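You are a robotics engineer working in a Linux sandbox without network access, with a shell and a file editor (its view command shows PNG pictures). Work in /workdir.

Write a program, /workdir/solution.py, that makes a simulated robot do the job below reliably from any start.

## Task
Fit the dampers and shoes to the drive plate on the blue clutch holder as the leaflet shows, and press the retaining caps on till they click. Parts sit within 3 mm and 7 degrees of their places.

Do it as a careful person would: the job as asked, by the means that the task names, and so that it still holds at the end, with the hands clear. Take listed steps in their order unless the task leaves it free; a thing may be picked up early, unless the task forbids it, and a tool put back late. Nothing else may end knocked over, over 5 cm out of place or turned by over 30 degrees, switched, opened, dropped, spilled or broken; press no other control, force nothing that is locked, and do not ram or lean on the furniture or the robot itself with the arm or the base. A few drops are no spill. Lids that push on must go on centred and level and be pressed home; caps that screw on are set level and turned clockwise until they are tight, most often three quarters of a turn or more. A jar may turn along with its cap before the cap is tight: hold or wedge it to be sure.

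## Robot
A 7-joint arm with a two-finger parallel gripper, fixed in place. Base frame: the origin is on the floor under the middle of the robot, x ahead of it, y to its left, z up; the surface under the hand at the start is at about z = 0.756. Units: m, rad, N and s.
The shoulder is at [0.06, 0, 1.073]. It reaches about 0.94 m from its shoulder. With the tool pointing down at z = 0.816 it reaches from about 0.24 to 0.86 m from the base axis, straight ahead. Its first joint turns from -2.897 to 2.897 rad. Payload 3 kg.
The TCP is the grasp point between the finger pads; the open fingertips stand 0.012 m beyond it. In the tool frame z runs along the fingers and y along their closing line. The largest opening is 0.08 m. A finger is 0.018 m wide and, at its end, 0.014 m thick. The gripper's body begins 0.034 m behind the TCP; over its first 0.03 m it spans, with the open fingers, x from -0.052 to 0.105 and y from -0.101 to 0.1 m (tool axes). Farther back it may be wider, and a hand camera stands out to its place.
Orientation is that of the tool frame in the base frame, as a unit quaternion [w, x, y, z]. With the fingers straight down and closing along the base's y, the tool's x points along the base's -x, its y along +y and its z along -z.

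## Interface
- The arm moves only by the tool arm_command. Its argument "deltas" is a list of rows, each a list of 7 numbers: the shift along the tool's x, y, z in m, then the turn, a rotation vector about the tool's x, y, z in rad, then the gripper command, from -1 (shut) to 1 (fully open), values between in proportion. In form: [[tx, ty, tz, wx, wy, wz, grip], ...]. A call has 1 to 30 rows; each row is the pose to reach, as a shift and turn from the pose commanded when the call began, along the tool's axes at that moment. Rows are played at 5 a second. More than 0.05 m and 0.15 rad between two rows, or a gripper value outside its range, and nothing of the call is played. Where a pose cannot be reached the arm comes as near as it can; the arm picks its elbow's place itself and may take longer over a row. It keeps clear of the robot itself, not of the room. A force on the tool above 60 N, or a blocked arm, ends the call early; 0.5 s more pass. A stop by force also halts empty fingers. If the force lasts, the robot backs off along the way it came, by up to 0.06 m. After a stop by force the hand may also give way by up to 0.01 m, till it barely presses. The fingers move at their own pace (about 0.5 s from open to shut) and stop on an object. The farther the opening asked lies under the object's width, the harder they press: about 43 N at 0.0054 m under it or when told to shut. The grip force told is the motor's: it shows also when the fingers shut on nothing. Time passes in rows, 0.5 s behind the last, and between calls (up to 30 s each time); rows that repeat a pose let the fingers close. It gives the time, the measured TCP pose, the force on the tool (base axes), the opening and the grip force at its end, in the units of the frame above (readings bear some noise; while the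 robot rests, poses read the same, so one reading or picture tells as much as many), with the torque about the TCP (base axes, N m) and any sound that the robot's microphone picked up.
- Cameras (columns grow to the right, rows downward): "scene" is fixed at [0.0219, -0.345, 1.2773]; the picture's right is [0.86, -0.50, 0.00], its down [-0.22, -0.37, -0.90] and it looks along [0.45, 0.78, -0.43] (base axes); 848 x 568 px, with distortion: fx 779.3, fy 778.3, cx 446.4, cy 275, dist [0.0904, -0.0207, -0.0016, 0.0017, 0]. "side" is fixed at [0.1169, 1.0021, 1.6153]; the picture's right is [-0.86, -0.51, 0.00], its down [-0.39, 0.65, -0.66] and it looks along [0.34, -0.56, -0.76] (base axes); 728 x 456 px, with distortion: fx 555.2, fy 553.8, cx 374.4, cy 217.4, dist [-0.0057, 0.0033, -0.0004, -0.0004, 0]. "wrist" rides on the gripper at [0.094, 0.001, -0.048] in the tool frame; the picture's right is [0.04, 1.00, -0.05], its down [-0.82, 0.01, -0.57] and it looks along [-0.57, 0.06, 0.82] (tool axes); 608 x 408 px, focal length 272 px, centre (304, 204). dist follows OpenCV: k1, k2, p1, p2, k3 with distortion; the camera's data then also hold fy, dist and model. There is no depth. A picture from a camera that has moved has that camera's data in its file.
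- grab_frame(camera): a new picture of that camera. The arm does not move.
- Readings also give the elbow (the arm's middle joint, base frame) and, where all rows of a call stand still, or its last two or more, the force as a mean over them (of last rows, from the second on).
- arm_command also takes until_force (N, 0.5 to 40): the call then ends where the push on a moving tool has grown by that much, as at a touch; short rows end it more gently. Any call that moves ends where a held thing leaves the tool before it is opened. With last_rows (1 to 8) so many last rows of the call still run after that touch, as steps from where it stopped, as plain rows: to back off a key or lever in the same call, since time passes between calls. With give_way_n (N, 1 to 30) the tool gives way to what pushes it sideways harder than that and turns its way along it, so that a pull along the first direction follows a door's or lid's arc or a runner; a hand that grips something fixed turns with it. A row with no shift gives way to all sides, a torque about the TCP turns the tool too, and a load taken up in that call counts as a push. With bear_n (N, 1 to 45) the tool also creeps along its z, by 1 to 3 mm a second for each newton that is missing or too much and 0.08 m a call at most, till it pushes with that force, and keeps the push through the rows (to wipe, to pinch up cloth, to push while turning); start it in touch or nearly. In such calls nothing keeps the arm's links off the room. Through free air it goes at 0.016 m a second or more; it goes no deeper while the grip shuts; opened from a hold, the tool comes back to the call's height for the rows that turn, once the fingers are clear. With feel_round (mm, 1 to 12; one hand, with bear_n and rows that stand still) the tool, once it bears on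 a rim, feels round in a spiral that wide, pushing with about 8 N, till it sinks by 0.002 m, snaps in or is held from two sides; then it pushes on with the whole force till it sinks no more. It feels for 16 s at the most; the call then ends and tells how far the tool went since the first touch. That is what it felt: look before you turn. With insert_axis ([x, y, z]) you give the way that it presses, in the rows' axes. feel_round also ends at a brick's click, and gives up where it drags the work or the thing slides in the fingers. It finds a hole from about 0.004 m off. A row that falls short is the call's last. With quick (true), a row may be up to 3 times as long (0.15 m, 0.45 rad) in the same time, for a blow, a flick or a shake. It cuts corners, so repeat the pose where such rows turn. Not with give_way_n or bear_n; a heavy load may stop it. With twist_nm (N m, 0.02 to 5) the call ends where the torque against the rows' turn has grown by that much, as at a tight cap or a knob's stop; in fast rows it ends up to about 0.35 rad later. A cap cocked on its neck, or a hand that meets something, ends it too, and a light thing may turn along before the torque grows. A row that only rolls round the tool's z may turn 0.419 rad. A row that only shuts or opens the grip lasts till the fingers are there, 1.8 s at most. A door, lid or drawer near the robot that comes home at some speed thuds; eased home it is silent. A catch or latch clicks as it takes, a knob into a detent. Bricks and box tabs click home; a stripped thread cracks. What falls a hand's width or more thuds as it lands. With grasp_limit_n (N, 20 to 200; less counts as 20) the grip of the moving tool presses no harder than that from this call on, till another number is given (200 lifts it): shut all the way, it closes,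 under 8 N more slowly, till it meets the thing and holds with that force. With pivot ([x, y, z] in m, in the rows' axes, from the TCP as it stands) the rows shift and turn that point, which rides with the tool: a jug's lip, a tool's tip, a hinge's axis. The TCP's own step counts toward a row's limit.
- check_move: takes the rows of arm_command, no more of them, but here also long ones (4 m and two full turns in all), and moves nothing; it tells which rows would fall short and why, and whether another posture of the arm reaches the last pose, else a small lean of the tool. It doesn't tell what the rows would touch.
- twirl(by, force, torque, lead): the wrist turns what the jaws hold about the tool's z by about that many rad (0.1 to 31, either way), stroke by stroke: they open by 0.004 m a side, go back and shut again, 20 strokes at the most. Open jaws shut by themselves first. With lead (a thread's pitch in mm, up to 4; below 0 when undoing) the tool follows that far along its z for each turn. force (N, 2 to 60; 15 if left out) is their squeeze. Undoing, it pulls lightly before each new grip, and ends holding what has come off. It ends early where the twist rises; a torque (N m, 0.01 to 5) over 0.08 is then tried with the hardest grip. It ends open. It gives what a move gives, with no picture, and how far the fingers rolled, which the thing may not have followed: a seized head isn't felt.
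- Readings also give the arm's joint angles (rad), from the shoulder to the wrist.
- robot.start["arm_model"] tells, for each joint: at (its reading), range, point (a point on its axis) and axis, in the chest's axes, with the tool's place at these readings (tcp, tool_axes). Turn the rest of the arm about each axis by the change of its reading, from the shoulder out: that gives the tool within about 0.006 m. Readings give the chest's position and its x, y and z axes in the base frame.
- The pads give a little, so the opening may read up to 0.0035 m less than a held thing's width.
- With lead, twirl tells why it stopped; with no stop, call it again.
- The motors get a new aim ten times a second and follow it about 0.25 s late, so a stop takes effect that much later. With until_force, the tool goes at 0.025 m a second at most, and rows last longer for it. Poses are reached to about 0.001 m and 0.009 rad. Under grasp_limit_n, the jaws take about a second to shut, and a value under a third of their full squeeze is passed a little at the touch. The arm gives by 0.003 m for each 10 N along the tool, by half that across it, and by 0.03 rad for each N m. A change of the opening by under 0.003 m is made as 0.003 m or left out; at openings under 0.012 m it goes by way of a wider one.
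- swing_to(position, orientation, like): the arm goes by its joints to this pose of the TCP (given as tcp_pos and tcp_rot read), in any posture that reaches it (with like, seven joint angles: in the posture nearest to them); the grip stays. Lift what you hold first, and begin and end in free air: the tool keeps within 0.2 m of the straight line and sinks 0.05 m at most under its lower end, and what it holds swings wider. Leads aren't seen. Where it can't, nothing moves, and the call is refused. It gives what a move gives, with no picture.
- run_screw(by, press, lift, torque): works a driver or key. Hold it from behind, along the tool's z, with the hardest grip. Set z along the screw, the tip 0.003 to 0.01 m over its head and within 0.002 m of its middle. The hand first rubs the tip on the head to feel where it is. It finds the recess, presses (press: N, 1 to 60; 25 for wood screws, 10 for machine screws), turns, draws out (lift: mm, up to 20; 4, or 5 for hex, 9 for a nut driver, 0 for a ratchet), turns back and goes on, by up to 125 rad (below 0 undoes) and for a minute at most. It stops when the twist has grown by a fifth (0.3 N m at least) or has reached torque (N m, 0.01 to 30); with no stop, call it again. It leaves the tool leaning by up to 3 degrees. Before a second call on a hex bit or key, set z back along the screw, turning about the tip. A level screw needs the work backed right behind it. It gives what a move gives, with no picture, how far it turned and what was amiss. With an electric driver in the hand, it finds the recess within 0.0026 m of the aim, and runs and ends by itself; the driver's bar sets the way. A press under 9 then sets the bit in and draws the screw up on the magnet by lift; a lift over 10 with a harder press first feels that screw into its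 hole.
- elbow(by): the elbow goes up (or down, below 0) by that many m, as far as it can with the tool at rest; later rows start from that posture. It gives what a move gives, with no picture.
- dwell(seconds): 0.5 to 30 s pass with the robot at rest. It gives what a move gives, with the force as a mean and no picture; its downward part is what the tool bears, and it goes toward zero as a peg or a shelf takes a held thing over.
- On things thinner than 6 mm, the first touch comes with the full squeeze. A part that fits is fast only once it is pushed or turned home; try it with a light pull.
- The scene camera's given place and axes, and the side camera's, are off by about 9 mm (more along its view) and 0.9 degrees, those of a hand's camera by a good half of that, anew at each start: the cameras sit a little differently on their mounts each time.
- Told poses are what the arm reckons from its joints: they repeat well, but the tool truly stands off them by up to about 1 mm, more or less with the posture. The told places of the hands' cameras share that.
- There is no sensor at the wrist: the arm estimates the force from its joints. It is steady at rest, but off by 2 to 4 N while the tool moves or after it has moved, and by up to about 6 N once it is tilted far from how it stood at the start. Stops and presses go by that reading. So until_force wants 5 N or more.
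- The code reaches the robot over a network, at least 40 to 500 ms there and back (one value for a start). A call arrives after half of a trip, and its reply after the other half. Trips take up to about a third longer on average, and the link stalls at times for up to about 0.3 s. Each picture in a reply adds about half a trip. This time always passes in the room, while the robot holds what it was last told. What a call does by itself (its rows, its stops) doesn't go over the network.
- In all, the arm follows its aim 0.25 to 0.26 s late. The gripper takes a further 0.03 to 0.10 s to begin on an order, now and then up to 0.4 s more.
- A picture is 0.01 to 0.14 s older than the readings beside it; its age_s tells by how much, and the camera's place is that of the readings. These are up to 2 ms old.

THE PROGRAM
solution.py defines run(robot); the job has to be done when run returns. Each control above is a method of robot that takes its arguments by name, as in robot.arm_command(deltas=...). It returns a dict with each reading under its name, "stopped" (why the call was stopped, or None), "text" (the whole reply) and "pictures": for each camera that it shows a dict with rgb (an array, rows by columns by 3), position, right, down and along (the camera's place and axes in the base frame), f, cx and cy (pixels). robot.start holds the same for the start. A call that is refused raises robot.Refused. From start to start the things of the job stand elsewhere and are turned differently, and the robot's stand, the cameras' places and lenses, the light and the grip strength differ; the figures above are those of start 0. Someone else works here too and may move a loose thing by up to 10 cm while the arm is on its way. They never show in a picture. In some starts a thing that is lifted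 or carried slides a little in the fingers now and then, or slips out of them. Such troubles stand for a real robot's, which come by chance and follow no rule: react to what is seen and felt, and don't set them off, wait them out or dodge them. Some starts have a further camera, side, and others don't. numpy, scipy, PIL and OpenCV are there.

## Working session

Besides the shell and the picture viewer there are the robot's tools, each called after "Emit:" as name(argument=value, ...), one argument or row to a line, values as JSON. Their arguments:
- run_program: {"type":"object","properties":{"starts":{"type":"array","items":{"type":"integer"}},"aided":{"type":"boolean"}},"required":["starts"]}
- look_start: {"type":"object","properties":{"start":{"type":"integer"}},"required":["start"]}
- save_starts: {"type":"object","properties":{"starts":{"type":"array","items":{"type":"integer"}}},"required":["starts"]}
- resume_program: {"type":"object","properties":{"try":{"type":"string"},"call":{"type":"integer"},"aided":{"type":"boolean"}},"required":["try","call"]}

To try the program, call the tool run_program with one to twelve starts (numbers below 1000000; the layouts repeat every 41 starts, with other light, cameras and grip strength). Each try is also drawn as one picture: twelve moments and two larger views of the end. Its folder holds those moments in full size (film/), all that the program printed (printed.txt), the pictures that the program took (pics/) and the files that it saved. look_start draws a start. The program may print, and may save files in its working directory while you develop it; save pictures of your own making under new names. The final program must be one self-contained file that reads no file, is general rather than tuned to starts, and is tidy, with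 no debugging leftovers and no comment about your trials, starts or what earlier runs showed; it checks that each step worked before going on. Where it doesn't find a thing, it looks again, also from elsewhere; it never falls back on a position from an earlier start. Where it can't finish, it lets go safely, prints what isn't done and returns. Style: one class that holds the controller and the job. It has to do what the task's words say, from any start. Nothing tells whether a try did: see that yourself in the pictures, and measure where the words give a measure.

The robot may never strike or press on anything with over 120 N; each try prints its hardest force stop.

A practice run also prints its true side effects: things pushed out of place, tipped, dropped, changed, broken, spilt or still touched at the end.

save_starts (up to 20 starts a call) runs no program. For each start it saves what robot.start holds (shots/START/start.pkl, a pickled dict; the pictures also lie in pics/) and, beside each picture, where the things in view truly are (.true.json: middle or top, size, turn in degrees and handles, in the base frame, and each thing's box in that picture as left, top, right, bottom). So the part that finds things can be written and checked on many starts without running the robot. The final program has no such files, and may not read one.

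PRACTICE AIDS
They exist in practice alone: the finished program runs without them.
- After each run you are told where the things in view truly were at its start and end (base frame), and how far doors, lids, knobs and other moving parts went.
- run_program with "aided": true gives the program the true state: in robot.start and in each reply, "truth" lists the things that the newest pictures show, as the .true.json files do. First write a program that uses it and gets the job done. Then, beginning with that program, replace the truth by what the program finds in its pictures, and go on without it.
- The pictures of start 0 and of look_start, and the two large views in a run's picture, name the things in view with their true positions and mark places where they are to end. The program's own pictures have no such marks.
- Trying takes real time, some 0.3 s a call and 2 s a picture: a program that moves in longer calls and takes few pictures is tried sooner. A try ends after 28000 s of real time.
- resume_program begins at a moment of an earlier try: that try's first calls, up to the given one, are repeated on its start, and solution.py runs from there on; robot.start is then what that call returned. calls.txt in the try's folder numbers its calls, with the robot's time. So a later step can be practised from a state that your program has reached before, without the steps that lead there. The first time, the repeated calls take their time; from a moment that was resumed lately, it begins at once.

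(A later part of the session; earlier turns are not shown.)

```bash
cd /workdir; cat src/70_look.py
```

```text
    # ------------------------------------------------------------------ looking

    def snap(self):
        return self.make_view(self.robot.grab_frame(camera="wrist")["pictures"]["wrist"])

    def masked(self, view, points):
        """The view without what a convex body hides."""
        hull = cv2.convexHull(np.round(self.project(view, points).clip(-5000, 5000)).astype(np.int32))
        free = cv2.polylines(cv2.fillConvexPoly(view.free.copy(), hull, 0), [hull], True, 0, 7)
        return Record(**{**vars(view), "free": free})

    def past_held(self, view):
        if self.held is None:
            return view
        return self.masked(view, apply(view.tool @ self.held.grip, self.surface(self.part_shape(self.held.kind))))

    def past_holder(self, view, place=SHOULDER):
        """The view without what the holder hides of a place on it or off it."""
        if self.on_holder(place):
            return Record(**{**vars(view), "screens": self.placed(self.holder, self.holder_shape(self.fitted).solids)})
        return self.masked(view, self.holder_surface())

    def on_holder(self, place):
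        return apart(place, self.holder[:3, 3]) < PLATE.radius * self.scale * MM

    def look_from(self, pose):
        self.travel(pose)
        return self.past_held(self.snap())

    def look_down(self, bearing, distance, pitch):
        position = SHOULDER + distance * heading(bearing)
        return self.look_from(frame([*position[:2], self.bench + 0.3], hand(bearing, pitch)))

    def look_at(self, point, bearing, distance, slant=0.6):
        """A view of a point along a bearing, slant off the vertical, as nearly as reach and room allow."""
        camera, options = self.mount @ self.fix, []
        ahead = azimuth(point)
        for swing, lean, lower, back in itertools.product((0, 0.5, 1), (0, 0.3, 0.55), (0, 0.25, 0.45), (0, 0.03, 0.07)):
            side = wrap(bearing - ahead - 0.8) + 0.8
            rotation = hand(ahead + side * (1 - swing), 0.6 - slant - lean)
            along = heading(ahead + side - swing * (side - np.clip(side, -0.55, 0.55)))
            sight = along * np.sin(slant + lower) - UP * np.cos(slant + lower)
            if sight @ rotation @ camera[:3, 2] > 0.88:
                pose = frame(point - sight * (distance + back) - rotation @ camera[:3, 3], rotation)
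                options.append(Record(pose=pose, cost=swing + lean + 2 * lower + 10 * back, width=self.width))
        return self.look_from(self.choose(options, self.obstacles(room=0.004)).pose)

    def circle_holder(self, place):
        point = np.array([*place[:2], self.bench + 0.04])
        stops = ((-1.5, 0.16, 0.5), (-0.7, 0.19, 0.25), (0, 0.18, 0.75), (0.8, 0.17, 0.6), (1.6, 0.18, 0.25), (2.4, 0.16, 0.45))
        return [self.look_at(point, azimuth(point) + side, distance, slant) for side, distance, slant in stops]

    def sweep_for_holder(self, bearing):
        """Looks down to either side of a bearing, ever farther off, till the holder shows."""
        views = []
        for distance, side in itertools.product((0.45, 0.62), (-0.35, 0, 0.35, -0.8, 0.8, -1.3)):
            views.append(self.look_down(np.clip(bearing + side, -1.0, 1.75), distance, 0))
            place = self.spot_holder(views[-3:]) if len(views) >= 3 else None
            if place is not None:
                return place, views
        raise RuntimeError("the holder is not to be seen")

    def find_holder(self, place, views=None):
        """Measures the holder from all round, and seeks it afresh if it is not at the place."""
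        for _ in range(3):
            if views is None:
                place, _ = self.sweep_for_holder(azimuth(place))
                views = self.circle_holder(place)
            seen, scale = self.spot_holder(views), self.scale
            result = self.measure_holder(views, place if seen is None else seen)
            self.note("holder", result.score, self.scale)
            if result.score > (0.66 if self.holder is None else 0.55):
                self.holder = result.pose
                return
            views, self.scale = None, scale
        raise RuntimeError("the holder could not be measured")

    def track_holder(self, view):
        """Follows small shifts of the holder in one view; False if it is not where it was."""
        shape, results = self.holder_shape(self.fitted), []
        for yaw in (0, 0.06, -0.06, 0.12, -0.12):
            start = self.slide([view], shape, self.holder @ frame(rotation=turn(UP * yaw)), (8, 8, 0))
            results.append(self.fit([view], shape, start, [0.003, 0.003, 0, 0, 0, 0.05, 0]))
        result = max(results, key=BY_SCORE)
        self.note("track", result.score, (result.pose[:3, 3] - self.holder[:3, 3]) / MM, np.degrees(rotvec(result.pose @ inv(self.holder))[2]), shown=(view, shape, result.pose))
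        if result.score > 0.5:
            self.holder = result.pose
        return result.score > 0.5

    def pin_shape(self, kind, station):
        """The pin that takes a part, as far as the other parts leave it in view."""
        shape = self.holder_shape([other for other in self.fitted if other != (kind, station)])
        axis = self.seat("damper" if kind == "damper" else "cap", station)[:3, 3]
        shape.edges = [(line, body) for line, body in shape.edges if apart(line.mean(0), axis) < MM]
        return shape

    def survey(self, centre):
        """Two rows of views from high above the bench round a place."""
        bearing, distance = azimuth(centre), apart(centre)
        sides = np.linspace(0.32, -0.32, 5) / distance
        views = [self.look_down(bearing + side, max(distance - 0.1, 0.38), 0.3) for side in sides]
        return views + [self.look_down(bearing - side, min(distance + 0.1, 0.76), -0.15) for side in sides]

    @staticmethod
    def rectangle(image, row, column, angle):
        """How clearly a map steps down on four sides round a cell, and the corners of that rectangle."""
        axes = turn(UP * angle)[:2, :2]
        warp = np.c_[axes, [column, row] - axes @ [90, 90]]
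        patch, spans, steps = cv2.warpAffine(image, cv2.invertAffineTransform(warp), (181, 181)), [(60, 120)], []
        for side in (patch, patch.T) * 2:
            rise = np.gradient(side[slice(*spans[-1])], axis=1).clip(-0.05, 0.05).mean(0)
            spans.append([rise[:80].argmax(), 101 + rise[101:].argmin()])
            steps.append(abs(rise[spans[-1]]))
        (left, right), (near, far) = np.array(spans[3:]) + [0.5, -0.5]
        return np.prod(steps[2:]) ** 0.25, [(left, near, 1), (right, near, 1), (right, far, 1), (left, far, 1)] @ warp.T

    def map_scenery(self, views):
        """Notes tall things, dark things and boards as obstacles, and where the bench is bare."""
        centre = self.holder[:3, 3]
        grid, cloud = self.plan_grid(centre, self.bench), np.unique(self.cloud, axis=0)
        ground = cloud[(abs(cloud[:, 2] - self.bench) < 0.006) & (cKDTree(cloud).query(cloud, 8)[0][:, -1] < 0.03)]
        tall = cloud[(cloud[:, 2] > self.bench + 0.035) & (apart(cloud, centre) > 0.18)]
        sure = tall[cKDTree(tall).query(tall, 4)[0][:, -1] < 0.004]
        tall = np.unique(np.round(tall[cKDTree(sure).query(tall, 2)[0][:, -1] < 0.05] / 0.008), axis=0) * 0.008

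        def area(corners):
            hull = cv2.convexHull(np.round(corners).astype(np.int32))
            return cv2.fillConvexPoly(np.zeros(grid.shape[:2], np.uint8), hull, 1) > 0

        def shrunk(mask, radius, how=cv2.MORPH_ERODE):
            return cv2.morphologyEx(mask.astype(np.uint8), how, disc(radius)) > 0

        bench = area((ground - grid[0, 0])[:, :2] / CELL)
        plan = np.log(self.consensus([self.colours(view, grid + BOARD * UP) for view in views]) + 10)
        near = plan[bench & (apart(grid, centre) < 0.3) & np.isfinite(plan[..., 0])]
        glare = plan[..., 2] > np.log(255)
        plan = np.nan_to_num(plan - np.median(near[near[:, 2] > np.quantile(near[:, 2], 0.6)], axis=0))
        warmth = (plan[..., 0] - plan[..., 2]).clip(-0.03, 0.4) * ~glare
        wood = blur(warmth.clip(0, 0.25) * (plan[..., 2] > -0.6), 16) * (apart(grid, centre) < 0.35)
        boards, bare = np.zeros_like(bench), shrunk(bench, 0.03) & ~shrunk(plan.mean(2) < -0.35, 0.004, cv2.MORPH_OPEN)
        for cell in self.peaks(wood, 0.07, 55, 5):
            fits = [self.rectangle(warmth, *cell, angle) for angle in np.radians(np.arange(90))]
            clearness, corners = max(fits, key=lambda entry: entry[0])
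            boards |= area(corners) & (clearness > 0.024)
            bare &= ~area(corners) | (clearness < 0.018)
        dark = shrunk(plan.max(2) < -0.8, 0.018, cv2.MORPH_OPEN) & bench & (apart(grid, centre) > 0.12)
        sparse = (np.indices(bench.shape) % 5 == 0).all(0)
        self.scenery = np.vstack([self.with_room(tall, 0.015), self.with_room(grid[dark & sparse] + 0.045 * UP, 0.003),
                                  self.with_room(grid[boards & (sparse | ~shrunk(boards, CELL))] + BOARD * UP, 0.0025)])
        self.free_spots = grid[::10, ::10][shrunk(bare, 0.05)[::10, ::10]]
        self.note("map", plan=(plan + 5.2, grid, bench))

    def list_parts(self, views):
        """Notes the loose parts that the views agree on."""
        centre = np.mean([view.tool[:3, 3] for view in views], 0)
        views = [self.past_holder(view) for view in views]
        guesses = self.spot_shoes(views, centre)
        for kind in ("cap", "damper"):
            guesses += self.spot_small(kind, views, centre, self.bench + np.array([0, BOARD]))
        clutter, self.loose = self.scenery[self.scenery[:, 2] > self.bench + 0.03, :3], []
        for guess in guesses:
            place = guess.pose[:3, 3]
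            if self.on_holder(place) or apart(place) > 0.95 or self.taken(place):
                continue
            if (apart(clutter, place) < 0.03).sum() > 6:
                continue
            nearest = sorted(views, key=lambda view: apart(view.tool[:3, 3], place))[:5]
            part = self.measure_part(nearest, guess, hopeless=0.25, enough=0.54)
            self.note("list", part.kind, guess.score, part.score, part.pose[:3, 3], np.degrees(tilt(part.pose)))
            self.enlist(part)

    def enlist(self, part):
        if self.credible(part, 0.62 if part.kind == "shoe" else 0.4) and not self.taken(part.pose[:3, 3]):
            self.loose.append(part)

    def credible(self, part, least):
        """Whether a match is loose, stands above the bench unlike a stain, and is good; setbacks lower the bar."""
        good = part.score > least - 0.025 * min(self.setbacks, 4)
        return good and part.pose[2, 3] > self.bench + 0.0025 and not self.in_clutch(part.pose[:3, 3])

    def station_of(self, part):
        """The station on whose pin a part sits, or None."""
        for station in range(3):
            off = inv(self.holder @ self.seat(part.kind, station)) @ part.pose
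            if norm(off[:3, 3]) < 0.008 and (part.kind != "shoe" or off[2, 2] > 0 and abs(rotvec(off)[2]) < 0.12):
                return station
        return None

    def in_clutch(self, place):
        """Whether a place lies within the hub or a fitted part."""
        solids = self.placed(self.holder, self.holder_shape(self.fitted).solids)
        within = (apart(solids[:, :3], place) < solids[:, 4] + 0.003) & (place[2] < solids[:, 3])
        return (within & (solids[:, 4] > 0.005)).any()

    def taken(self, place):
        """Whether a place lies within a known loose part."""
        for part in self.loose:
            solids = self.part_shape(part.kind).solids
            if (apart(apply(part.pose, solids[:, :3] * [1, 1, 0]), place) < solids[:, 4] + 0.003).any():
                return True
        return False

    def take_stock(self):
        """Calibrates the camera and finds the holder, the loose parts and what stands around them."""
        scene = self.robot.start["pictures"]["scene"]
        watched = scene["position"] + scene["along"] * (self.bench - scene["position"][2]) / scene["along"][2]
        place, views = self.sweep_for_holder(azimuth(watched) - 0.3)
        wide, close = self.survey(place), self.circle_holder(place)
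        self.cloud = self.calibrate(views[-3:] + wide + close)
        self.find_holder(place, close)
        self.map_scenery(wide)
        self.list_parts(wide)

    def look_over_bench(self):
        """Surveys the bench anew; after setbacks from farther to one side or the other."""
        centre = self.holder[:3, 3]
        aside = (0, 0, 0.2, -0.2)[self.setbacks % 4]
        views = self.survey(centre + aside * heading(azimuth(centre) + np.pi / 2))
        place = self.spot_holder(views)
        if place is not None and apart(place, centre) > 0.012:
            self.find_holder(place, self.circle_holder(place))
        if not aside:
            self.map_scenery(views)
        self.list_parts(views)

    def look_over_holder(self, kind):
        """Notes a part that has fallen onto the holder."""
        views, size = self.circle_holder(self.holder[:3, 3]), self.scale * MM
        self.find_holder(self.holder[:3, 3], views)
        plate = apply(self.holder, PLATE.top * size * UP)
        views = [self.past_holder(view, plate) for view in views]
        if kind == "shoe":
            guesses = self.spot_shoes_near(views, plate, np.arange(0.005, 0.055, 0.005), 112)
        else:
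            floors = [plate[2], plate[2] + (kind == "cap") * HEIGHT["shoe"] * size]
            guesses = self.spot_small(kind, views, plate, floors, 64, 0.08)
        for guess in guesses:
            if self.on_holder(guess.pose[:3, 3]) and not self.in_clutch(guess.pose[:3, 3]):
                part = self.measure_part(views, guess, hopeless=0, enough=0.54)
                self.note("fallen", kind, guess.score, part.score, part.pose[:3, 3], np.degrees(tilt(part.pose)))
                self.enlist(part)

    def examine(self, guess):
        """Measures a loose part from close by; None if it is not there."""
        place, views = guess.pose[:3, 3], []
        trust = 1 if self.on_holder(place) else guess.score
        for sides in ((-0.65, 0.65), (1.7, -1.7)):
            for side in sides:
                with suppress(LookupError):
                    views.append(self.past_holder(self.look_at(place, azimuth(place) + side, 0.135), place))
            if not views:
                return None
            near = self.spot_shoes_near(views, place) if guess.kind == "shoe" else []
            near = [shoe for shoe in near if apart(shoe.pose[:3, 3], place) < 0.02 and shoe.score > 0.3] + [guess]
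            part = self.measure_part(views, near[0], hopeless=0.25 * (trust < 1 and tilt(guess.pose) < 0.5), enough=0.66)
            self.note("examine", part.kind, part.score, part.pose[:3, 3], np.degrees(tilt(part.pose)), shown=(views[-1], self.part_shape(part.kind, part.pose), part.pose))
            if part.score > 0.66 and tilt(part.pose) < 0.5:
                break
        return part if self.credible(part, (0.8 if part.kind == "shoe" else 0.7) - 0.3 * trust) else None
```

```bash
cd /workdir; cat src/90_job.py
```

```text
    # ------------------------------------------------------------------ handling parts

    def open_stations(self, kind):
        return [station for station in range(3) if (kind, station) not in self.fitted]

    def strike_off(self, part):
        self.loose = [other for other in self.loose if other is not part]

    def next_part(self, kind):
        """Measures the likeliest loose part of a kind; if the list fails, searches the bench and then the holder."""
        for search in (None, self.look_over_bench, lambda: self.look_over_holder(kind)):
            surveyed = search is not None
            if surveyed:
                search()
            likeliest = sorted((part for part in self.loose if part.kind == kind), key=BY_SCORE, reverse=True)
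            for part in sorted(likeliest[:len(self.open_stations(kind)) + 2 * surveyed], key=attrgetter("tries")):
                part.tries += 1
                seen = self.examine(part)
                if seen is not None:
                    part.pose = seen.pose
                    return part
                self.strike_off(part)
        raise RuntimeError(f"no loose {kind} is to be seen")

    def plan_grasp(self, part):
        """The best grasp of a part; setbacks allow tighter ones, and every third has a cramped part nudged."""
        obstacles = self.obstacles(without=part)
        foot = apply(part.pose, self.surface(self.part_shape(part.kind)))[:, 2].min()
        obstacles = obstacles[obstacles[:, 2] > foot + 0.004]
        options = self.shoe_grasps(part) if part.kind == "shoe" else self.small_grasps(part)
        if not self.on_edge(part):
            if self.setbacks % 3 < 2:
                return self.choose(options, obstacles, limit=7 + 5 * self.setbacks)
            with suppress(LookupError):
                return self.choose(options, obstacles, limit=4)
        self.nudge(part, obstacles)
        raise RuntimeError(f"the {part.kind} had to be nudged")

    @staticmethod
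    def on_edge(part):
        return part.kind == "shoe" and abs(part.pose[2, 2]) < 0.6

    def nudge(self, part, obstacles):
        """Draws a part toward more room under the fingertips, or a shoe on its edge over onto its underside."""
        centre, points = part.pose[:3, 3], apply(part.pose, self.surface(self.part_shape(part.kind)))
        around, shares = cKDTree(obstacles[:, :2]), np.linspace(0, 1, 5)[:, None]

        def room(way):
            gaps = around.query((points[:, None] + shares * way)[..., :2])[0].min(0)
            return np.sqrt(gaps.clip(0, 0.012)).sum() + 0.3 * way @ heading(azimuth(centre))

        way = max(polar(0.018, np.arange(0, 360, 15)), key=room)
        spots = points[points[:, 2] > points[:, 2].max() - 0.003]
        yaws = azimuth(centre) + np.arange(-1.5, 3.2, 0.3)
        if self.on_edge(part):
            way, spots = -0.022 * part.pose[:3, 2], [centre + 0.009 * UP]
            yaws = np.arctan2(way[1], way[0]) + np.array([-np.pi, np.pi]) / 2
        options = [Record(pose=frame(spot + FINGERTIP * UP, hand(yaw)), cost=50 * apart(spot, centre), width=0)
                   for spot in [np.mean(spots, 0), *spots] for yaw in yaws]
        taller = obstacles[obstacles[:, 2] > spots[0][2] - 0.001]
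        pose = self.choose(options, np.vstack(taller[:, None] - shares * np.r_[way, 0])).pose
        self.grip(0)
        self.travel(shifted(pose, 0.03 * UP))
        self.lower(-0.035 * UP, 5)
        self.note("nudge", way / MM, (self.pose[:3, 3] - pose[:3, 3]) / MM, (pose[:3, 3] - centre) / MM, self.force)
        self.move(shifted(self.aim, way), 0.002)
        self.note("nudged", self.force)
        self.move(shifted(self.aim, 0.035 * UP), 0.005)
        part.pose, part.score, self.blocks = shifted(part.pose, 0.7 * way - 0.01 * UP * self.on_edge(part)), 1, []

    def pick(self, part):
        shape, grasp = self.part_shape(part.kind, part.pose), self.plan_grasp(part)
        self.note("grasp", grasp.cost, grasp.total, np.degrees(self.station_of_arm(grasp.pose)[3:]), grasp.ready)
        self.width = grasp.width
        self.travel(shifted(grasp.pose, 0.03 * grasp.away))
        view = self.past_holder(self.snap(), part.pose[:3, 3])
        seen = self.fit([view], shape, part.pose, [0.002, 0.002, 0, 0, 0, 0, 0])
        self.note("hover", seen.score, (seen.pose[:3, 3] - part.pose[:3, 3]) / MM, shown=(view, shape, seen.pose))
        if seen.score < 0.3 and len(self.visible_edges(view, shape, part.pose)[0]) > 25:
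            raise RuntimeError(f"the {part.kind} is no longer where it was")
        goal = (seen.pose @ inv(part.pose) @ grasp.pose)[:3, 3]
        for short in (0.005, 0):
            if not self.lower(goal + short * grasp.away - self.pose[:3, 3], 7):
                self.note("touch", (self.pose[:3, 3] - goal) / MM, self.force)
                if (self.pose[:3, 3] - goal) @ grasp.away > grasp.spare:
                    self.remember_block(goal + 0.004 * UP)
                    raise RuntimeError(f"something is in the way to the {part.kind}")
                self.move(shifted(self.aim, 0.001 * UP))
                break
        self.grip(0, 20 if part.kind == "damper" else 200)
        self.note("grip", self.opening / MM, (grasp.width - grasp.gap) / MM, (self.pose[:3, 3] - goal) / MM)
        give = 0.007 if part.kind == "damper" else 0.0055
        if not -give < self.opening - (grasp.width - grasp.gap) < 0.0035:
            self.grip(grasp.width)
            raise RuntimeError(f"the fingers missed the {part.kind}")
        self.strike_off(part)
        self.blocks = []
        self.held = Record(kind=part.kind, grip=inv(self.pose) @ seen.pose, ready=grasp.ready, opening=self.opening, tries=0)
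        self.move(shifted(self.aim, 0.012 * grasp.away), 0.004, 0)
        self.move(shifted(self.aim, 0.025 * UP), 0.012)
        if grasp.ready:
            taken = self.held.grip
            self.measure_held(self.snap())
            if self.held.grip[2, 3] > taken[2, 3] + 0.0035:
                self.put_at(shifted(seen.pose @ inv(self.held.grip), 0.001 * UP))
                raise RuntimeError(f"the {part.kind} slid in the fingers and was put back")

    def remember_block(self, goal):
        """Notes the places of the fingertips as obstacles."""
        tips = box([0], (-self.width / 2 - 0.007, self.width / 2 + 0.007), [FINGERTIP - 0.002])
        self.blocks.append(self.with_room(apply(frame(goal, self.pose), tips), 0.003))

    def holding(self):
        """Whether the part is still between the fingers; if it fell, the bench has to be surveyed anew."""
        if self.held is not None and self.opening < self.held.opening - 0.005:
            self.held, self.loose = None, []
        return self.held is not None

    def measure_held(self, view):
        """Finds how the part sits between the fingers; one that sits badly is no longer ready to be fitted."""
        if not self.holding():
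            raise RuntimeError("the part slipped out of the fingers")
        held, axes = self.held, view.tool[:3, :3]
        shape = self.part_shape(held.kind)
        if held.kind == "shoe":
            starts = [self.slide([view], shape, view.tool @ frame(rotation=turn([0, pitch, 0])) @ held.grip, (4, 1, 4), axes)
                      for pitch in (-0.2, -0.1, 0, 0.1, 0.2)] + [view.tool @ held.grip]
            spread = [0.002, 0.002, 0.002, 0.05, 0.05, 0.05, 0]
        else:
            view = Record(**{**vars(view), "free": np.ones_like(view.free)})
            squash = min(1, self.opening / (2 * RADIUS["damper"] * self.scale * MM)) if held.kind == "damper" else 1
            shape.edges = [(line * [1, squash, 1], body) for line, body in shape.edges]
            starts = [self.slide([view], shape, view.tool @ frame(held.grip[2, 3] * UP, DOWNWARD), (0, 2, 6), axes)]
            spread = [0, 0.002, 0.002, 0, 0, 0, 0]
        result = max((self.fit([view], shape, start, spread, axes=axes) for start in starts), key=BY_SCORE)
        self.note("held", result.score, (inv(view.tool) @ result.pose)[:3, 3] / MM, np.degrees(rotvec(inv(view.tool) @ result.pose @ inv(held.grip))) * (held.kind == "shoe"), self.opening / MM, shown=(view, shape, result.pose))
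        if result.score > 0.4:
            held.grip = inv(view.tool) @ result.pose
        depth = HEIGHT[held.kind] / 2 * self.scale * MM - apply(inv(held.grip), FINGERTIP * UP)[2]
        held.ready &= result.score > 0.4 and depth > 0.0035

    def release(self, by):
        """Opens the fingers a little, draws them up, and shuts them to feel that the part has stayed behind."""
        self.grip(self.opening + by)
        self.move(shifted(self.aim, 0.016 * UP), 0.004, 0)
        self.move(shifted(self.aim, 0.024 * UP), 0.012)
        self.grip(0, 20)
        self.note("released", self.opening / MM)
        if self.opening > 0.005:
            self.held.ready = False
            raise RuntimeError(f"the {self.held.kind} clung to a finger")
        self.held = None

    def set_down(self):
        """Puts the held part on bare bench, as upright as the hand's pitch allows, to take it anew."""
        held, options = self.held, []
        points = apply(held.grip, self.surface(self.part_shape(held.kind)))
        lowest = np.vstack([points, box((-0.009, 0.009), [0], [FINGERTIP]), (-0.056, 0, -0.047)])
        best = self.righting_pitch(held.kind, held.grip[:3, 2])[0]
        for spot, side, eased in itertools.product(self.free_spots, np.arange(-1.8, 3.5, 0.45), (0, 0.1)):
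            rotation = hand(azimuth(spot) + side, best - np.clip(best, -eased, eased))
            place = spot - rotation @ held.grip[:3, 3]
            place[2] = self.bench - (lowest @ rotation[2]).min() + 0.001
            cost = 2 * apart(spot, self.pose[:3, 3]) + 20 * max(abs(apart(spot) - 0.57) - 0.13, 0) + 0.2 * abs(side)
            if apart(spot, self.holder[:3, 3]) > 0.14:
                options.append(Record(pose=frame(place, rotation), cost=cost + 20 * eased, width=self.opening + 0.03))
        chosen = self.choose(options, self.obstacles(room=0.003))
        self.note("set down", chosen.cost, chosen.total, chosen.pose[:3, 3], np.degrees(self.station_of_arm(chosen.pose)[3:]))
        self.put_at(chosen.pose)

    def put_at(self, goal):
        """Lowers the tool to a pose and lets go; a shoe that is on its end there falls onto its face."""
        self.travel(shifted(goal, 0.035 * UP))
        if not self.lower(-0.035 * UP, 6):
            self.note("touch", (self.pose[:3, 3] - goal[:3, 3]) / MM, self.force)
            self.move(shifted(self.aim, 0.001 * UP))
        part = Record(kind=self.held.kind, pose=goal @ self.held.grip, score=1, tries=0)
        if self.on_edge(part):
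            self.grip(0.06)
            self.move(shifted(self.aim, 0.01 * UP - 0.02 * self.aim[:3, 2]), 0.003)
            part.pose = frame([*self.pose[:2, 3] + 0.01 * self.pose[:2, 2], self.bench + 0.007])
        self.release(0.007)
        self.loose.append(part)

    def plan_fitting(self):
        """The open station and the tool's pose at which the held part is seated there."""
        held, options = self.held, []
        solids = self.holder_shape(self.fitted).solids
        for station in self.open_stations(held.kind):
            seat = self.seat(held.kind, station)
            others = solids[apart(solids[:, :3], seat[:3, 3]) > 0.012]
            for spin in [0] if held.kind == "shoe" else np.radians(np.arange(0, 360, 15)):
                local = seat @ frame(rotation=turn(spin * UP)) @ inv(held.grip)
                hidden = self.hidden(arc(0.005, 0, seat[:3, 3]), apply(local, self.mount[:3, 3]), others).mean()
                pose = self.holder @ local
                options.append(Record(pose=shifted(pose, 0.03 * UP * (held.kind == "shoe")), station=station,
                                      seat=local @ held.grip, width=self.opening + 0.008,
                                      cost=0.3 * abs(self.station_of_arm(pose)[3]) + hidden * (held.kind != "shoe")))
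        obstacles = self.obstacles()
        return self.choose(options, obstacles[obstacles[:, 2] > (self.holder @ seat)[2, 3] + 0.007])

    def sight(self, plan):
        """The tool's pose that seats the held part, from one picture of the part and its pin."""
        kind, view = self.held.kind, self.snap()
        self.measure_held(view)
        view = self.past_held(view)
        if not self.track_holder(view):
            self.rise()
            self.find_holder(self.holder[:3, 3])
            raise RuntimeError("the holder was not where it had been")
        if not self.held.ready:
            raise RuntimeError(f"the {kind} sits badly between the fingers")
        pin = self.fit([view], self.pin_shape(kind, plan.station), self.holder, [0.0007, 0.0007, 0, 0, 0, 0, 0], FINE[1:])
        self.note("pin", pin.score, view.tool[:3, :3].T @ (pin.pose[:3, 3] - self.holder[:3, 3]) / MM, shown=(view, self.pin_shape(kind, plan.station), pin.pose))
        return pin.pose @ plan.seat @ inv(self.held.grip)

    def wiggle(self, pivot=None):
        """Under a light push, moves the held part in a small spiral, or swings it about a pivot."""
        way = []
        for share in np.linspace(0, 1, 24, endpoint=False):
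            shift = polar(0.0022 * min(1, 0.3 + share), 1080 * share)
            step = frame(shift) if pivot is None else pivot @ frame(rotation=turn(20 * shift[0] * UP)) @ inv(pivot)
            way.append(step @ self.aim)
        self.play([shifted(pose, -0.003 * UP) for pose in [*way, self.aim]])
        self.note("wiggled", self.force)

    def slide_on(self, goal, ledge, pivot):
        """Lines the part up above its pin and works it down as long as it gives.

        True if it gets to its seat, or a shoe as far as the hub lets the inner finger go.
        """
        self.move(frame(self.aim[:3, 3], goal))
        for height in (0.004, 0.0025, 0.0015):
            self.move(shifted(self.aim, goal[:3, 3] + (ledge + height) * UP - self.pose[:3, 3]))
        shoe, height = self.held.kind == "shoe", np.inf
        lowest = max(goal[2, 3], self.holder[2, 3] + shoe * (HUB.top * self.scale * MM - 0.005))
        while self.holding():
            self.lower((lowest - self.pose[2, 3]) * UP, 7, 0.002)
            self.note("lowered", (self.pose[:3, 3] - goal[:3, 3]) / MM, ledge / MM, self.force)
            before, height = height, self.pose[2, 3]
            if height < lowest + 0.0032 or height > before - 0.001:
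                return height < lowest + 0.0032
            self.wiggle(pivot if shoe and height - goal[2, 3] < (HEIGHT["damper"] + 2) * self.scale * MM else None)
        raise RuntimeError("the part slipped out of the fingers")

    def thread(self, plan):
        """Brings the held part down over its pin, and a shoe also over its damper."""
        kind = self.held.kind
        ledge = ((PEG if kind == "damper" else PIVOT).top + HEIGHT[kind] / 2) * self.scale * MM - plan.seat[2, 3]
        self.travel(shifted(self.holder @ plan.seat @ inv(self.held.grip), 0.045 * UP))
        goal = self.sight(plan)
        for nudge in [0 * UP, 0 * UP, *polar(0.0015, np.arange(0, 720, 144))]:
            self.move(shifted(goal, (ledge + 0.012) * UP), 0.006)
            goal = self.sight(plan)
            if self.slide_on(shifted(goal, nudge), ledge, self.holder @ self.seat("cap", plan.station)):
                return
        self.held.ready = False
        raise RuntimeError(f"the {kind} does not go onto its pin")

    def fit_held(self):
        """Carries the held part to the holder, seats it and checks it."""
        kind = self.held.kind
        plan = self.plan_fitting()
        self.thread(plan)
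        if kind == "cap":
            self.press(48, until_click=True)
        self.release(0.003 if kind == "shoe" else 0.008)
        self.make_sure(kind, plan.station)

    def press(self, force, until_click=False):
        """Bears down in steps, yielding to side forces, and eases off again."""
        start, idle = self.aim, self.force
        for _ in range(int(force / 3) + 4):
            if until_click and self.clicked or self.force[2] > force:
                break
            side = (self.force - idle) * [1, 1, 0]
            if not self.play([shifted(self.aim, 0.0001 * side - 0.0016 * UP)] * 2):
                break
        self.note("pressed", self.clicked, self.force, (self.pose[:3, 3] - start[:3, 3]) / MM, (self.aim[:3, 3] - start[:3, 3]) / MM)
        self.move(frame([*start[:2, 3], self.pose[2, 3]], start), 0.004)

    def height_over_seat(self, kind, station):
        """How far a part on its pin stands above its seat; None if it is not on the pin."""
        shape, seat = self.part_shape(kind), self.seat(kind, station)
        for side in (None, 0, 1.0, -1.0):
            place = apply(self.holder, seat[:3, 3] * [0.5, 0.5, 1])
            view = self.snap() if side is None else self.look_at(place, azimuth(place) + side, 0.135, 0.65)
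            if not self.track_holder(view):
                self.find_holder(self.holder[:3, 3])
                continue
            start = self.slide([view], shape, shifted(self.holder @ seat, 0.008 * UP), (0, 0, 9))
            result = self.fit([view], shape, start, [0.0001, 0.0001, 0.002, 0, 0, 0.01, 0])
            bare = 0.5 if kind == "shoe" else self.agreement([view], self.pin_shape(kind, station), self.holder)[0]
            self.note("seated", kind, result.score, bare, (result.pose[:3, 3] - (self.holder @ seat)[:3, 3]) / MM, shown=(view, shape, result.pose))
            if result.score > max(0.3, bare):
                return result.pose[2, 3] - (self.holder @ seat)[2, 3]
        return None

    def drive_home(self, kind, station):
        """Pushes a part down, ever harder, for as long as it stands proud; False if it does not end up home."""
        height = self.height_over_seat(kind, station)
        for force in (50, 50) if kind == "cap" else (15, 30, 45):
            if height is None or (self.clicked if kind == "cap" else height < 0.002):
                return height is not None
            self.tamp(kind, station, height, force)
            height = self.height_over_seat(kind, station)
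        return height is not None and (self.clicked or height < (0.001 if kind == "cap" else 0.003))

    def make_sure(self, kind, station):
        """Counts a part on its pin as fitted once it is seen, and a cap also heard, to be home."""
        home = False
        self.fitted.append((kind, station))
        try:
            home = self.drive_home(kind, station)
        finally:
            if not home:
                self.fitted.remove((kind, station))
        if not home:
            raise RuntimeError(f"the {kind} is not home on its pin")
        self.setbacks = 0

    def tamp(self, kind, station, height, force):
        """Presses on a part with the fingertips."""
        pin = self.seat("cap" if kind == "shoe" else kind, station)[:3, 3]
        top = self.seat(kind, station)[2, 3] + HEIGHT[kind] / 2 * self.scale * MM
        place = apply(self.holder, [*pin[:2], top + FINGERTIP])
        width = 0.012 if kind == "shoe" else 0
        options = [Record(pose=frame(place, hand(azimuth(place) + side)), cost=abs(side) / 3, width=width)
                   for side in np.arange(-1.5, 1.6, 0.25)]
        obstacles = self.obstacles()
        obstacles = obstacles[(apart(obstacles[:, :3], place) > 0.009) & (obstacles[:, 2] > place[2] - FINGERTIP + 0.001)]
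        pose = self.choose(options, obstacles).pose
        self.grip(width)
        self.travel(shifted(pose, (height + 0.025) * UP))
        self.lower(-(height + 0.025) * UP, 6)
        self.press(force, until_click=kind == "cap")
        self.move(shifted(self.aim, 0.035 * UP), 0.01)

    def rise(self):
        self.move(shifted(self.aim, max(0.0, self.bench + 0.115 - self.aim[2, 3]) * UP), 0.01)

    def fit_next(self, kind):
        """Fits one part, or moves it to where it can be taken better."""
        self.clicked = False
        if not self.holding():
            part = self.next_part(kind)
            if self.station_of(part) is not None:
                self.strike_off(part)
                self.make_sure(kind, self.station_of(part))
                return
            self.pick(part)
        self.held.tries += 1
        if self.held.ready and self.held.tries <= 3:
            self.fit_held()
        else:
            self.set_down()

    def attempt(self, step, *arguments):
        """Runs a step; False, with the hand raised, after a setback."""
        try:
            step(*arguments)
            return True
        except (RuntimeError, LookupError, ValueError, cv2.error, self.robot.Refused) as setback:
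            print(f"Setback: {setback}.")
            self.note("SETBACK", setback)
            self.setbacks += 1
            if step != self.rise:
                self.attempt(self.rise)
            return False

    def withdraw(self):
        """Puts down what is still held and takes the hand well clear of the work."""
        for _ in range(3):
            if self.holding():
                self.attempt(self.set_down)
        self.attempt(self.rise)
        bearing = azimuth(self.aim[:3, 3])
        self.travel(frame([*(SHOULDER + 0.4 * heading(bearing))[:2], self.bench + 0.3], hand(bearing)))

    def run(self):
        if any(self.attempt(self.take_stock) for _ in range(3)):
            for kind in KINDS:
                for _ in range(16):
                    if self.open_stations(kind):
                        self.attempt(self.fit_next, kind)
                if self.open_stations(kind):
                    break
        self.attempt(self.withdraw)
        missing = [f"{len(self.open_stations(kind))} {kind}(s)" for kind in KINDS if self.open_stations(kind)]
        print(f"Not done: {', '.join(missing)} not fitted." if missing else "All dampers, shoes and caps are fitted.")
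```

```bash
cd /workdir; cat src/40_shapes.py src/50_spot.py src/60_fit.py
```

```text
    # ------------------------------------------------------------------ shapes
    # A shape has edges, (points, is a convex body whose outline counts), and solids,
    # upright cylinders (x, y, bottom, top, radius) that hide what is behind them.

    def scaled(self, edges, solids, origin=(0, 0, 0)):
        size = self.scale * MM
        x, y, z = origin
        return Record(edges=[((points - origin) * size, body) for points, body in edges],
                      solids=(np.array(solids) - [x, y, z, z, 0]) * size)

    @staticmethod
    def placed(pose, solids):
        return np.c_[apply(pose, solids[:, :3]), solids[:, 3:] + [pose[2, 3], 0]]

    @staticmethod
    def shoe_outline(z):
        pivot, peg = polar(PIVOT.circle, PIVOT.angle), polar(PEG.circle, PEG.angle)
        end = np.linspace(polar(SHOE.inner, SHOE.end), polar(SHOE.outer, SHOE.end), 20) + z * UP
        return [arc(SHOE.inner, z, span=(3, SHOE.end)), arc(SHOE.boss, z, pivot, (-160, 10)), end,
                arc(SHOE.outer, z, span=(12, SHOE.end), count=60), arc(7.0, z, peg), arc(4.05, z, pivot, count=25),
                arc(1.65, z, polar(36, 34), count=13)]

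    def part_shape(self, kind, pose=np.eye(4)):
        """A part about its middle; a shoe lacks the edges of the face that it lies on in a pose."""
        height = HEIGHT[kind]
        if kind == "shoe":
            faces = [z for z, sign in ((height, 1), (0, -1)) if sign * pose[2, 2] > -0.4]
            lines = [line for z in faces for line in [*self.shoe_outline(z), arc(SHOE.lining, abs(z - 1), span=(20, 91))]]
            solids = [(*polar(41, angle)[:2], 0, height, 11.5) for angle in range(14, 79, 8)]
            solids.append((PIVOT.circle, 0, 0, height, SHOE.boss))
            return self.scaled([(line, False) for line in lines], solids, polar(*SHOE.middle) + height / 2 * UP)
        radius = RADIUS[kind]
        if kind == "damper":
            profile = [(radius - 0.8, 0), (radius, 0.8), (radius, height - 0.8), (radius - 0.8, height)]
            rings, solid = [arc(2.8, 0.6), arc(2.8, height - 0.6)], (0, 0, 0.6, height - 0.6, radius)
        else:
            profile = [(radius, 0), (radius, height - 2.2), (radius - 2, height)]
            rings, solid = [arc(5.2, 0), arc(radius, 0), *(arc(*step) for step in profile[1:])], (0, 0, 0, height, radius)
        return self.scaled([(lathe(profile), True)] + [(ring, False) for ring in rings], [solid], height / 2 * UP)

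    def holder_shape(self, fitted=()):
        """The holder about the middle of its foot, with the fitted (kind, station)."""
        edges, solids = [(arc(HUB.radius, HUB.top - 1), False)], [(0, 0, 0, HUB.top - 1, HUB.radius)]
        edges += [(arc(PLATE.radius, PLATE.top - 0.7, span=(120 * station, 120 * station + 120)), False)
                  for station in range(3) if ("shoe", station) not in fitted]
        for pin, station in itertools.product((PIVOT, PEG), range(3)):
            foot = polar(pin.circle, pin.angle + 120 * station)
            profile = [(pin.radius, PLATE.top), (pin.radius, pin.top - pin.chamfer), (pin.radius - pin.chamfer, pin.top)]
            edges.append((lathe(profile, foot), True))
            solids.append((*foot[:2], 0, pin.top, pin.radius))
        shape = self.scaled(edges, solids)
        for kind, station in fitted:
            seat, part = self.seat(kind, station), self.part_shape(kind)
            shape.solids = np.vstack([shape.solids, self.placed(seat, part.solids)])
            shape.edges += [(apply(seat, line), body) for line, body in part.edges]
        return shape

    def seat(self, kind, station):
        """Where a part belongs, in the holder's frame."""
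        pin = PEG if kind == "damper" else PIVOT
        middle = polar(*SHOE.middle) if kind == "shoe" else polar(pin.circle, pin.angle)
        middle = middle + UP * (PLATE.top + HEIGHT[kind] / 2 + HEIGHT["shoe"] * (kind == "cap"))
        return frame(rotation=turn(UP * station * 2 * np.pi / 3)) @ frame(middle * self.scale * MM)

    # ------------------------------------------------------------------ finding things roughly

    @staticmethod
    def peaks(score, least, spacing, most=6):
        """Cells of the best separate maxima of a map."""
        score, found = np.nan_to_num(score).astype(np.float32), []
        while len(found) < most and score.max() > least:
            row, column = np.unravel_index(score.argmax(), score.shape)
            found.append((row, column))
            cv2.circle(score, (int(column), int(row)), spacing, 0, -1)
        return found

    @staticmethod
    def edge_field(rgb, faint=0.04):
        """Edges as complex numbers: twice their direction, and a size that levels off at 1."""
        logs = np.log(np.maximum(rgb, 0) + 15)
        slope = np.gradient(logs, axis=1) + 1j * np.gradient(logs, axis=0)
        field = np.nan_to_num((slope ** 2).mean(2))
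        return (field / (abs(field) + faint ** 2)).astype(np.complex64)

    @staticmethod
    def outline_match(spectrum, lines, cell):
        """How well lines about the origin lie along the edges, for each cell as that origin."""
        pattern, length = np.zeros(spectrum.shape[-2:], np.complex64), 0
        for line in lines:
            step = np.diff(line[:, 0] + 1j * line[:, 1])
            column, row = np.round((line[1:, :2] + line[:-1, :2]) / 2 / cell).astype(int).T
            np.add.at(pattern, (row, column), -step ** 2 / abs(step))
            length += abs(step).sum()
        return fft.ifft2(spectrum * fft.fft2(pattern).conj()).real / length

    def spot_holder(self, views):
        """The place where the views best agree on a dark disc on a blue base, or None."""
        cell, places, scores = 0.003, [], []
        rims = [arc(radius, 0, count=121) for radius in np.arange(0.047, 0.067, 0.002)]
        for view in views:
            grid = self.plan_grid(view.tool[:3, 3], self.bench + PLATE.top * self.scale * MM, 360, cell)
            spectrum = fft.fft2(self.edge_field(self.colours(view, grid)))
            roundness = np.max([self.outline_match(spectrum, [rim], cell) for rim in rims], 0)
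            for index in self.peaks(roundness * (apart(grid) < 0.9), 0.2, 8, 15):
                place = grid[index]
                offset = view.pose[:3, 3] - place
                near = np.degrees(np.arctan2(offset[1], offset[0]))
                rings = [arc(0.042, 0, place), arc(0.075, 0, place, (near + 90, near + 270))]
                rings += [arc(0.058, z, place, (near - 40, near + 40)) for z in (-0.02, -0.028, -0.036)]
                rgb = self.consensus(self.colours(view, np.stack(rings, 1))) + 10
                dark, blue = likeness("holder", rgb), np.log(rgb[:, 2] / rgb[:, 0])
                cues = np.clip(np.nan_to_num([dark[0] - dark[1], blue[2:].max() - blue[1]]), 0.1, 0.5) / 0.5
                places.append(place)
                scores.append(roundness[index] ** 2 * cues.prod())
        if not places:
            return None
        places = np.array(places)
        votes = (apart(places[:, None], places) < 0.02) * np.array(scores)
        best = votes[votes.sum(1).argmax()]
        return best @ places / best.sum() if best.sum() > 0.2 else None

    def spot_small(self, kind, views, centre, floors, cells=CELLS, least=0.2):
        """Places where the views agree on a small black or brass thing standing on one of the floors."""
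        scores = []
        for floor in floors:
            grid = self.plan_grid(centre, floor + 0.006, cells)
            layers = [likeness(kind, self.colours(view, grid)) for view in views]
            core = blur(self.consensus(layers, 0.2, min(3, len(views) - 1)), 1.0)
            ring = np.round(polar(0.016 / CELL, np.arange(0, 360, 30))[:, :2]).astype(int)
            scores.append(np.nan_to_num(core - self.consensus([np.roll(core, step, (0, 1)) for step in ring], 0.7)))
        best, level = np.max(scores, 0), np.argmax(scores, 0)
        return [Record(kind=kind, score=best[index], pose=frame([*grid[index][:2], floors[level[index]] + 0.006]))
                for index in self.peaks(best * (apart(grid) < 0.93), least, 6, 10)]

    def match_shoes(self, views, planes, cells):
        """Poses at which the views agree on the outline of a shoe, either way up, in one of the planes."""
        grid, fields = self.plan_grid((0, 0), 0, cells), []
        for plane in planes:
            points = apply(plane, grid)
            layers = np.array([self.colours(view, points) for view in views])
            count = np.maximum(np.isfinite(layers[..., 0]).sum(0), min(4, len(views)))
            fields.append(sum(map(self.edge_field, layers)) / count.astype(np.float32))
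        spectrum = fft.fft2(np.array(fields))
        outline = [line for line, _ in self.part_shape("shoe").edges[:-1]]
        turns = [turn(UP * yaw) @ face for face in (np.eye(3), DOWNWARD) for yaw in np.radians(np.arange(0, 360, 5))]
        best, (which, level) = np.zeros((cells, cells)), np.zeros((2, cells, cells), int)
        for number, rotation in enumerate(turns):
            scores = self.outline_match(spectrum, [line @ rotation.T for line in outline], CELL)
            better = scores.max(0) > best
            best[better], which[better], level[better] = scores[:, better].max(0), number, scores[:, better].argmax(0)
        sunk = HEIGHT["shoe"] / 2 * self.scale * MM * UP
        return [Record(kind="shoe", score=best[at], pose=planes[level[at]] @ frame(grid[at] - sunk, turns[which[at]]))
                for at in self.peaks(best, 0.2, 16, 8)]

    def spot_shoes_near(self, views, place, heights=(0.002, 0.007, 0.012), cells=64):
        """The poses, flat or leaning, of shoes about a place, the best first."""
        leans = [np.zeros(3), *polar(0.17, np.arange(0, 360, 60)), *polar(0.35, np.arange(0, 360, 40))]
        return self.match_shoes(views, [frame(place + UP * z, turn(lean)) for lean in leans for z in heights], cells)

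    def spot_shoes(self, views, centre):
        level = np.array([*centre[:2], self.bench + (BOARD + HEIGHT["shoe"] * self.scale * MM) / 2])
        rough = self.match_shoes(views, [frame(level + UP * z) for z in (0.002, 0.007, 0.012)], CELLS)
        return [shoe for guess in rough for shoe in self.spot_shoes_near(views, np.r_[guess.pose[:2, 3], level[2]])[:1]]

    # ------------------------------------------------------------------ fitting shapes to edges

    @staticmethod
    def hidden(points, eye, solids):
        """Whether a solid stands between each point and the eye, all in the shape's frame."""
        ray, start = (eye - points)[:, None], points[:, None]
        rise = np.where(abs(ray[..., 2]) < 1e-9, 1e-9, ray[..., 2])
        ends = [(z - start[..., 2]) / rise for z in (solids[:, 2] + 0.1 * MM, solids[:, 3] - 0.1 * MM)]
        enter, leave = np.maximum(np.minimum(*ends), 0), np.maximum(*ends)
        offset = solids[:, :2] - start[..., :2]
        nearest = (offset * ray[..., :2]).sum(2) / ((ray[..., :2] ** 2).sum(2) + 1e-12)
        miss = norm(offset - ray[..., :2] * np.clip(nearest, enter, leave)[..., None], axis=2)
        return ((leave > enter) & (miss < solids[:, 4] - 0.3 * MM)).any(1)

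    def visible_edges(self, view, shape, pose):
        """Points along the edges in view, in the shape's frame, and their normals in the picture."""
        eye, found = apply(inv(pose), view.pose[:3, 3]), []
        for points, body in shape.edges:
            pixels, solids = self.project(view, apply(pose, points)), shape.solids
            if body:
                middle = points.mean(0)
                own = (apart(solids[:, :3], middle) < 0.1 * MM) & (solids[:, 4] < apart(points, middle).max() + MM)
                order = cv2.convexHull(pixels.astype(np.float32), returnPoints=False).ravel()
                order = np.append(order, order[0])
                points, pixels, solids = points[order], pixels[order], solids[~own]
            step = np.diff(pixels, axis=0)
            length = norm(step, axis=1) + 1e-9
            way = np.r_[0, np.cumsum(length)]
            stops = np.arange(1, way[-1], max(2, way[-1] / 200))
            k = np.searchsorted(way, stops) - 1
            spots = points[k] + (points[k + 1] - points[k]) * ((stops - way[k]) / length[k])[:, None]
            rows = np.c_[spots, step[k, 1] / length[k], -step[k, 0] / length[k]]
            found.append(rows[~self.hidden(spots, eye, solids)])
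        rows = np.vstack(found)
        if len(view.screens):
            rows = rows[~self.hidden(apply(pose, rows[:, :3]), view.pose[:3, 3], view.screens)]
        if len(rows):
            pixels = self.project(view, apply(pose, rows[None, :, :3]))
            rows = rows[self.sample(view.free, pixels, cv2.INTER_NEAREST)[0] > 0]
        return rows[:, :3], rows[:, 3:]

    def seek_edges(self, view, pixels, normals, width):
        """Offset in pixels to the nearest clear edge along each normal, and how clear it is (0 to 1)."""
        reach = np.ceil(2.5 * width) + 2
        along = np.arange(-reach, reach + 0.01, 0.25)
        profile = self.sample(view.rgb, pixels[:, None] + along[:, None] * normals[:, None], cv2.INTER_LANCZOS4)
        slope = 4 * gaussian_filter1d(profile, 2, axis=1, order=1)
        strength = norm(slope, axis=2) / np.sqrt(np.maximum(profile.mean(2), 0) + 10)
        peak = np.zeros_like(strength)
        middle = strength[:, 1:-1]
        peak[:, 1:-1] = middle * ((middle > strength[:, 2:]) & (middle >= strength[:, :-2]))
        k = np.argmax(np.sqrt(peak) * np.exp(-0.5 * (along / width) ** 2), 1).clip(1, len(along) - 2)
        before, at, after = (strength[np.arange(len(k)), k + step] for step in (-1, 0, 1))
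        offset = along[k] + 0.25 * np.clip(0.5 * (before - after) / (before + after - 2 * at - 1e-9), -1, 1)
        return offset, at ** 2 / (at ** 2 + 0.8)

    def agreement(self, views, shape, pose, shifts=np.zeros((1, 3))):
        """How well the pictures' edges run along the shape's, for each shift of it: 0 by chance, 1 at best."""
        total, count = np.zeros(len(shifts)), 10
        for view in views:
            points, normals = self.visible_edges(view, shape, pose)
            if len(points):
                moved = self.project(view, pose[:3, 3] + shifts) - self.project(view, pose[:3, 3])
                field = self.sample(view.edges, self.project(view, apply(pose, points)) + moved[:, None])
                across = (normals @ [1, 1j]) ** 2
                total += field.reshape(len(shifts), -1) @ np.c_[across.real, across.imag].ravel().astype(np.float32)
                count += len(points)
        return total / count

    def slide(self, views, shape, pose, reach, axes=np.eye(3)):
        """The pose, shifted by whole mm up to reach along the axes, that agrees best with the views."""
        shifts = np.stack(np.meshgrid(*[np.arange(-r, r + 1) * MM for r in reach]), -1).reshape(-1, 3) @ axes.T
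        return shifted(pose, shifts[self.agreement(views, shape, pose, shifts).argmax()])

    def fit(self, views, shape, start, spread, widths=FINE, factor=1.0, axes=np.eye(3)):
        """Draws a shape onto the edges in the views, searching ever less widely (pixels).

        spread is the doubt about the start: shifts along and turns about the axes, and the scale.
        """
        total, pose = np.zeros(7), start
        for width in widths:
            sized = frame(pose[:3, 3], pose * (factor + total[6]))
            normal = np.diag(np.maximum(spread, 1e-7) ** -2.0)
            pull = -normal @ total
            for view in views:
                points, normals = self.visible_edges(view, shape, sized)
                if not len(points):
                    continue
                points = apply(sized, points)
                offset, clear = self.seek_edges(view, self.project(view, points), normals, width)
                weight = clear / (1 + (offset / (0.6 * width + 0.3)) ** 2) ** 2 / width ** 2
                local = apply(inv(view.pose), points)
                slope = np.c_[normals, -(normals * local[:, :2]).sum(1) / local[:, 2]] * view.f / local[:, 2:]
                slope, arm = slope @ view.pose[:3, :3].T, points - pose[:3, 3]
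                jacobian = np.c_[slope @ axes, np.cross(arm, slope) @ axes, (slope * arm).sum(1)]
                normal += jacobian.T @ (jacobian * weight[:, None])
                pull += jacobian.T @ (offset * weight)
            total += np.linalg.solve(normal, pull)
            pose = frame(start[:3, 3] + axes @ total[:3], turn(axes @ total[3:6]) @ start[:3, :3])
        factor += total[6]
        return Record(pose=pose, factor=factor, score=self.agreement(views, shape, frame(pose[:3, 3], pose * factor))[0])

    def measure_holder(self, views, place):
        """The holder's pose from its rough place; the first time, also the clutch's scale."""
        foot, doubt = frame([*place[:2], self.bench]), 0.02 * (self.holder is None)
        if doubt:
            bare = self.holder_shape()
            rims = Record(edges=[edge for edge in bare.edges if not edge[1]], solids=bare.solids[:1])
            rough = max((self.fit(views, rims, foot, [0.003, 0.003, 0.0003, 0, 0, 0, doubt], (4, 2, 1.5, 1), factor)
                         for factor in np.arange(0.88, 1.13, 0.02) / self.scale), key=BY_SCORE)
            foot, self.scale = rough.pose, self.scale * rough.factor
        shape, turned = self.holder_shape(self.fitted), []
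        for yaw in np.radians(np.arange(0, 360 if len(self.fitted) % 3 else 120, 4)):
            start = self.slide(views[::2], shape, frame(foot[:3, 3], turn(UP * yaw)), (15, 15, 0))
            turned.append(self.fit(views[::2], shape, start, [0.001, 0.001, 0, 0, 0, 0.05, 0], (3, 1.5, 1)))
        result = max((self.fit(views, shape, rough.pose, [0.003, 0.003, 0.001, 0, 0, 0.05, doubt], FINE)
                      for rough in sorted(turned, key=BY_SCORE)[-6:]), key=BY_SCORE)
        self.scale *= result.factor
        return result

    def bore_mismatch(self, views, pose):
        """0 where the end of a cap that faces the views is dark just if it is the open one, up to 1."""
        misses = []
        for view in views:
            eye = apply(inv(pose), view.pose[:3, 3])
            if abs(eye[2]) > 0.4 * norm(eye):
                end = np.sign(eye[2]) * (HEIGHT["cap"] / 2 - 1)
                rings = np.stack([arc(radius, end) for radius in (1.5, 6.5)], 1) * self.scale * MM
                middle, rim = likeness("bore", self.consensus(self.colours(view, apply(pose, rings))))
                misses.append(np.nan_to_num(abs(np.clip((middle - rim - 0.3) / 0.4, 0, 1) - (eye[2] < 0))))
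        return np.mean(misses or 0)

    def measure_part(self, views, guess, hopeless, enough):
        """A loose part's full pose from a rough one.

        It is also tried on its side, unless its score on an end or a face is hopeless or good enough.
        """
        kind, place = guess.kind, guess.pose[:3, 3]

        def attempt(start, reach, freedom):
            shape = self.part_shape(kind, start)
            result = self.fit(views, shape, self.slide(views, shape, start, reach), [0.003] * 3 + [freedom] * 3 + [0])
            flaw = 0.25 * self.bore_mismatch(views, result.pose) if kind == "cap" else 0
            return Record(kind=kind, pose=result.pose, score=result.score - flaw, tries=0)

        if kind == "shoe":
            leans = [0 * UP, *polar(0.1, np.arange(0, 360, 60))]
            level = [(frame(place, turn(lean) @ guess.pose[:3, :3]), (3, 3, 3), 0.1) for lean in leans]
            middle = [*place[:2], self.bench + (SHOE.lining - SHOE.middle[0]) * self.scale * MM]
            on_edge = turn(polar(np.pi / 2, SHOE.middle[1] + 90))
            on_side = [(frame(middle + floor * UP, turn(yaw * UP) @ on_edge), (20, 20, 0), 0.2)
                       for yaw in np.radians(np.arange(0, 360, 12)) for floor in (0, BOARD)]
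        else:
            ends = [0, np.pi] if kind == "cap" else [0]
            level = [(frame(place, turn(polar(angle, 0))), (8, 8, 8), 0) for angle in ends]
            leans = [polar(angle, np.arange(0, 360, 20)) for angle in np.radians([62, 90, 118])]
            on_side = [(frame(place, turn(lean)), (8, 8, 8), 0.3) for lean in [0 * UP, *np.vstack(leans)]]
        results = [attempt(*start) for start in level]
        if hopeless < max(result.score for result in results) < enough:
            results += [attempt(*start) for start in on_side]
        return max(results, key=BY_SCORE)
```

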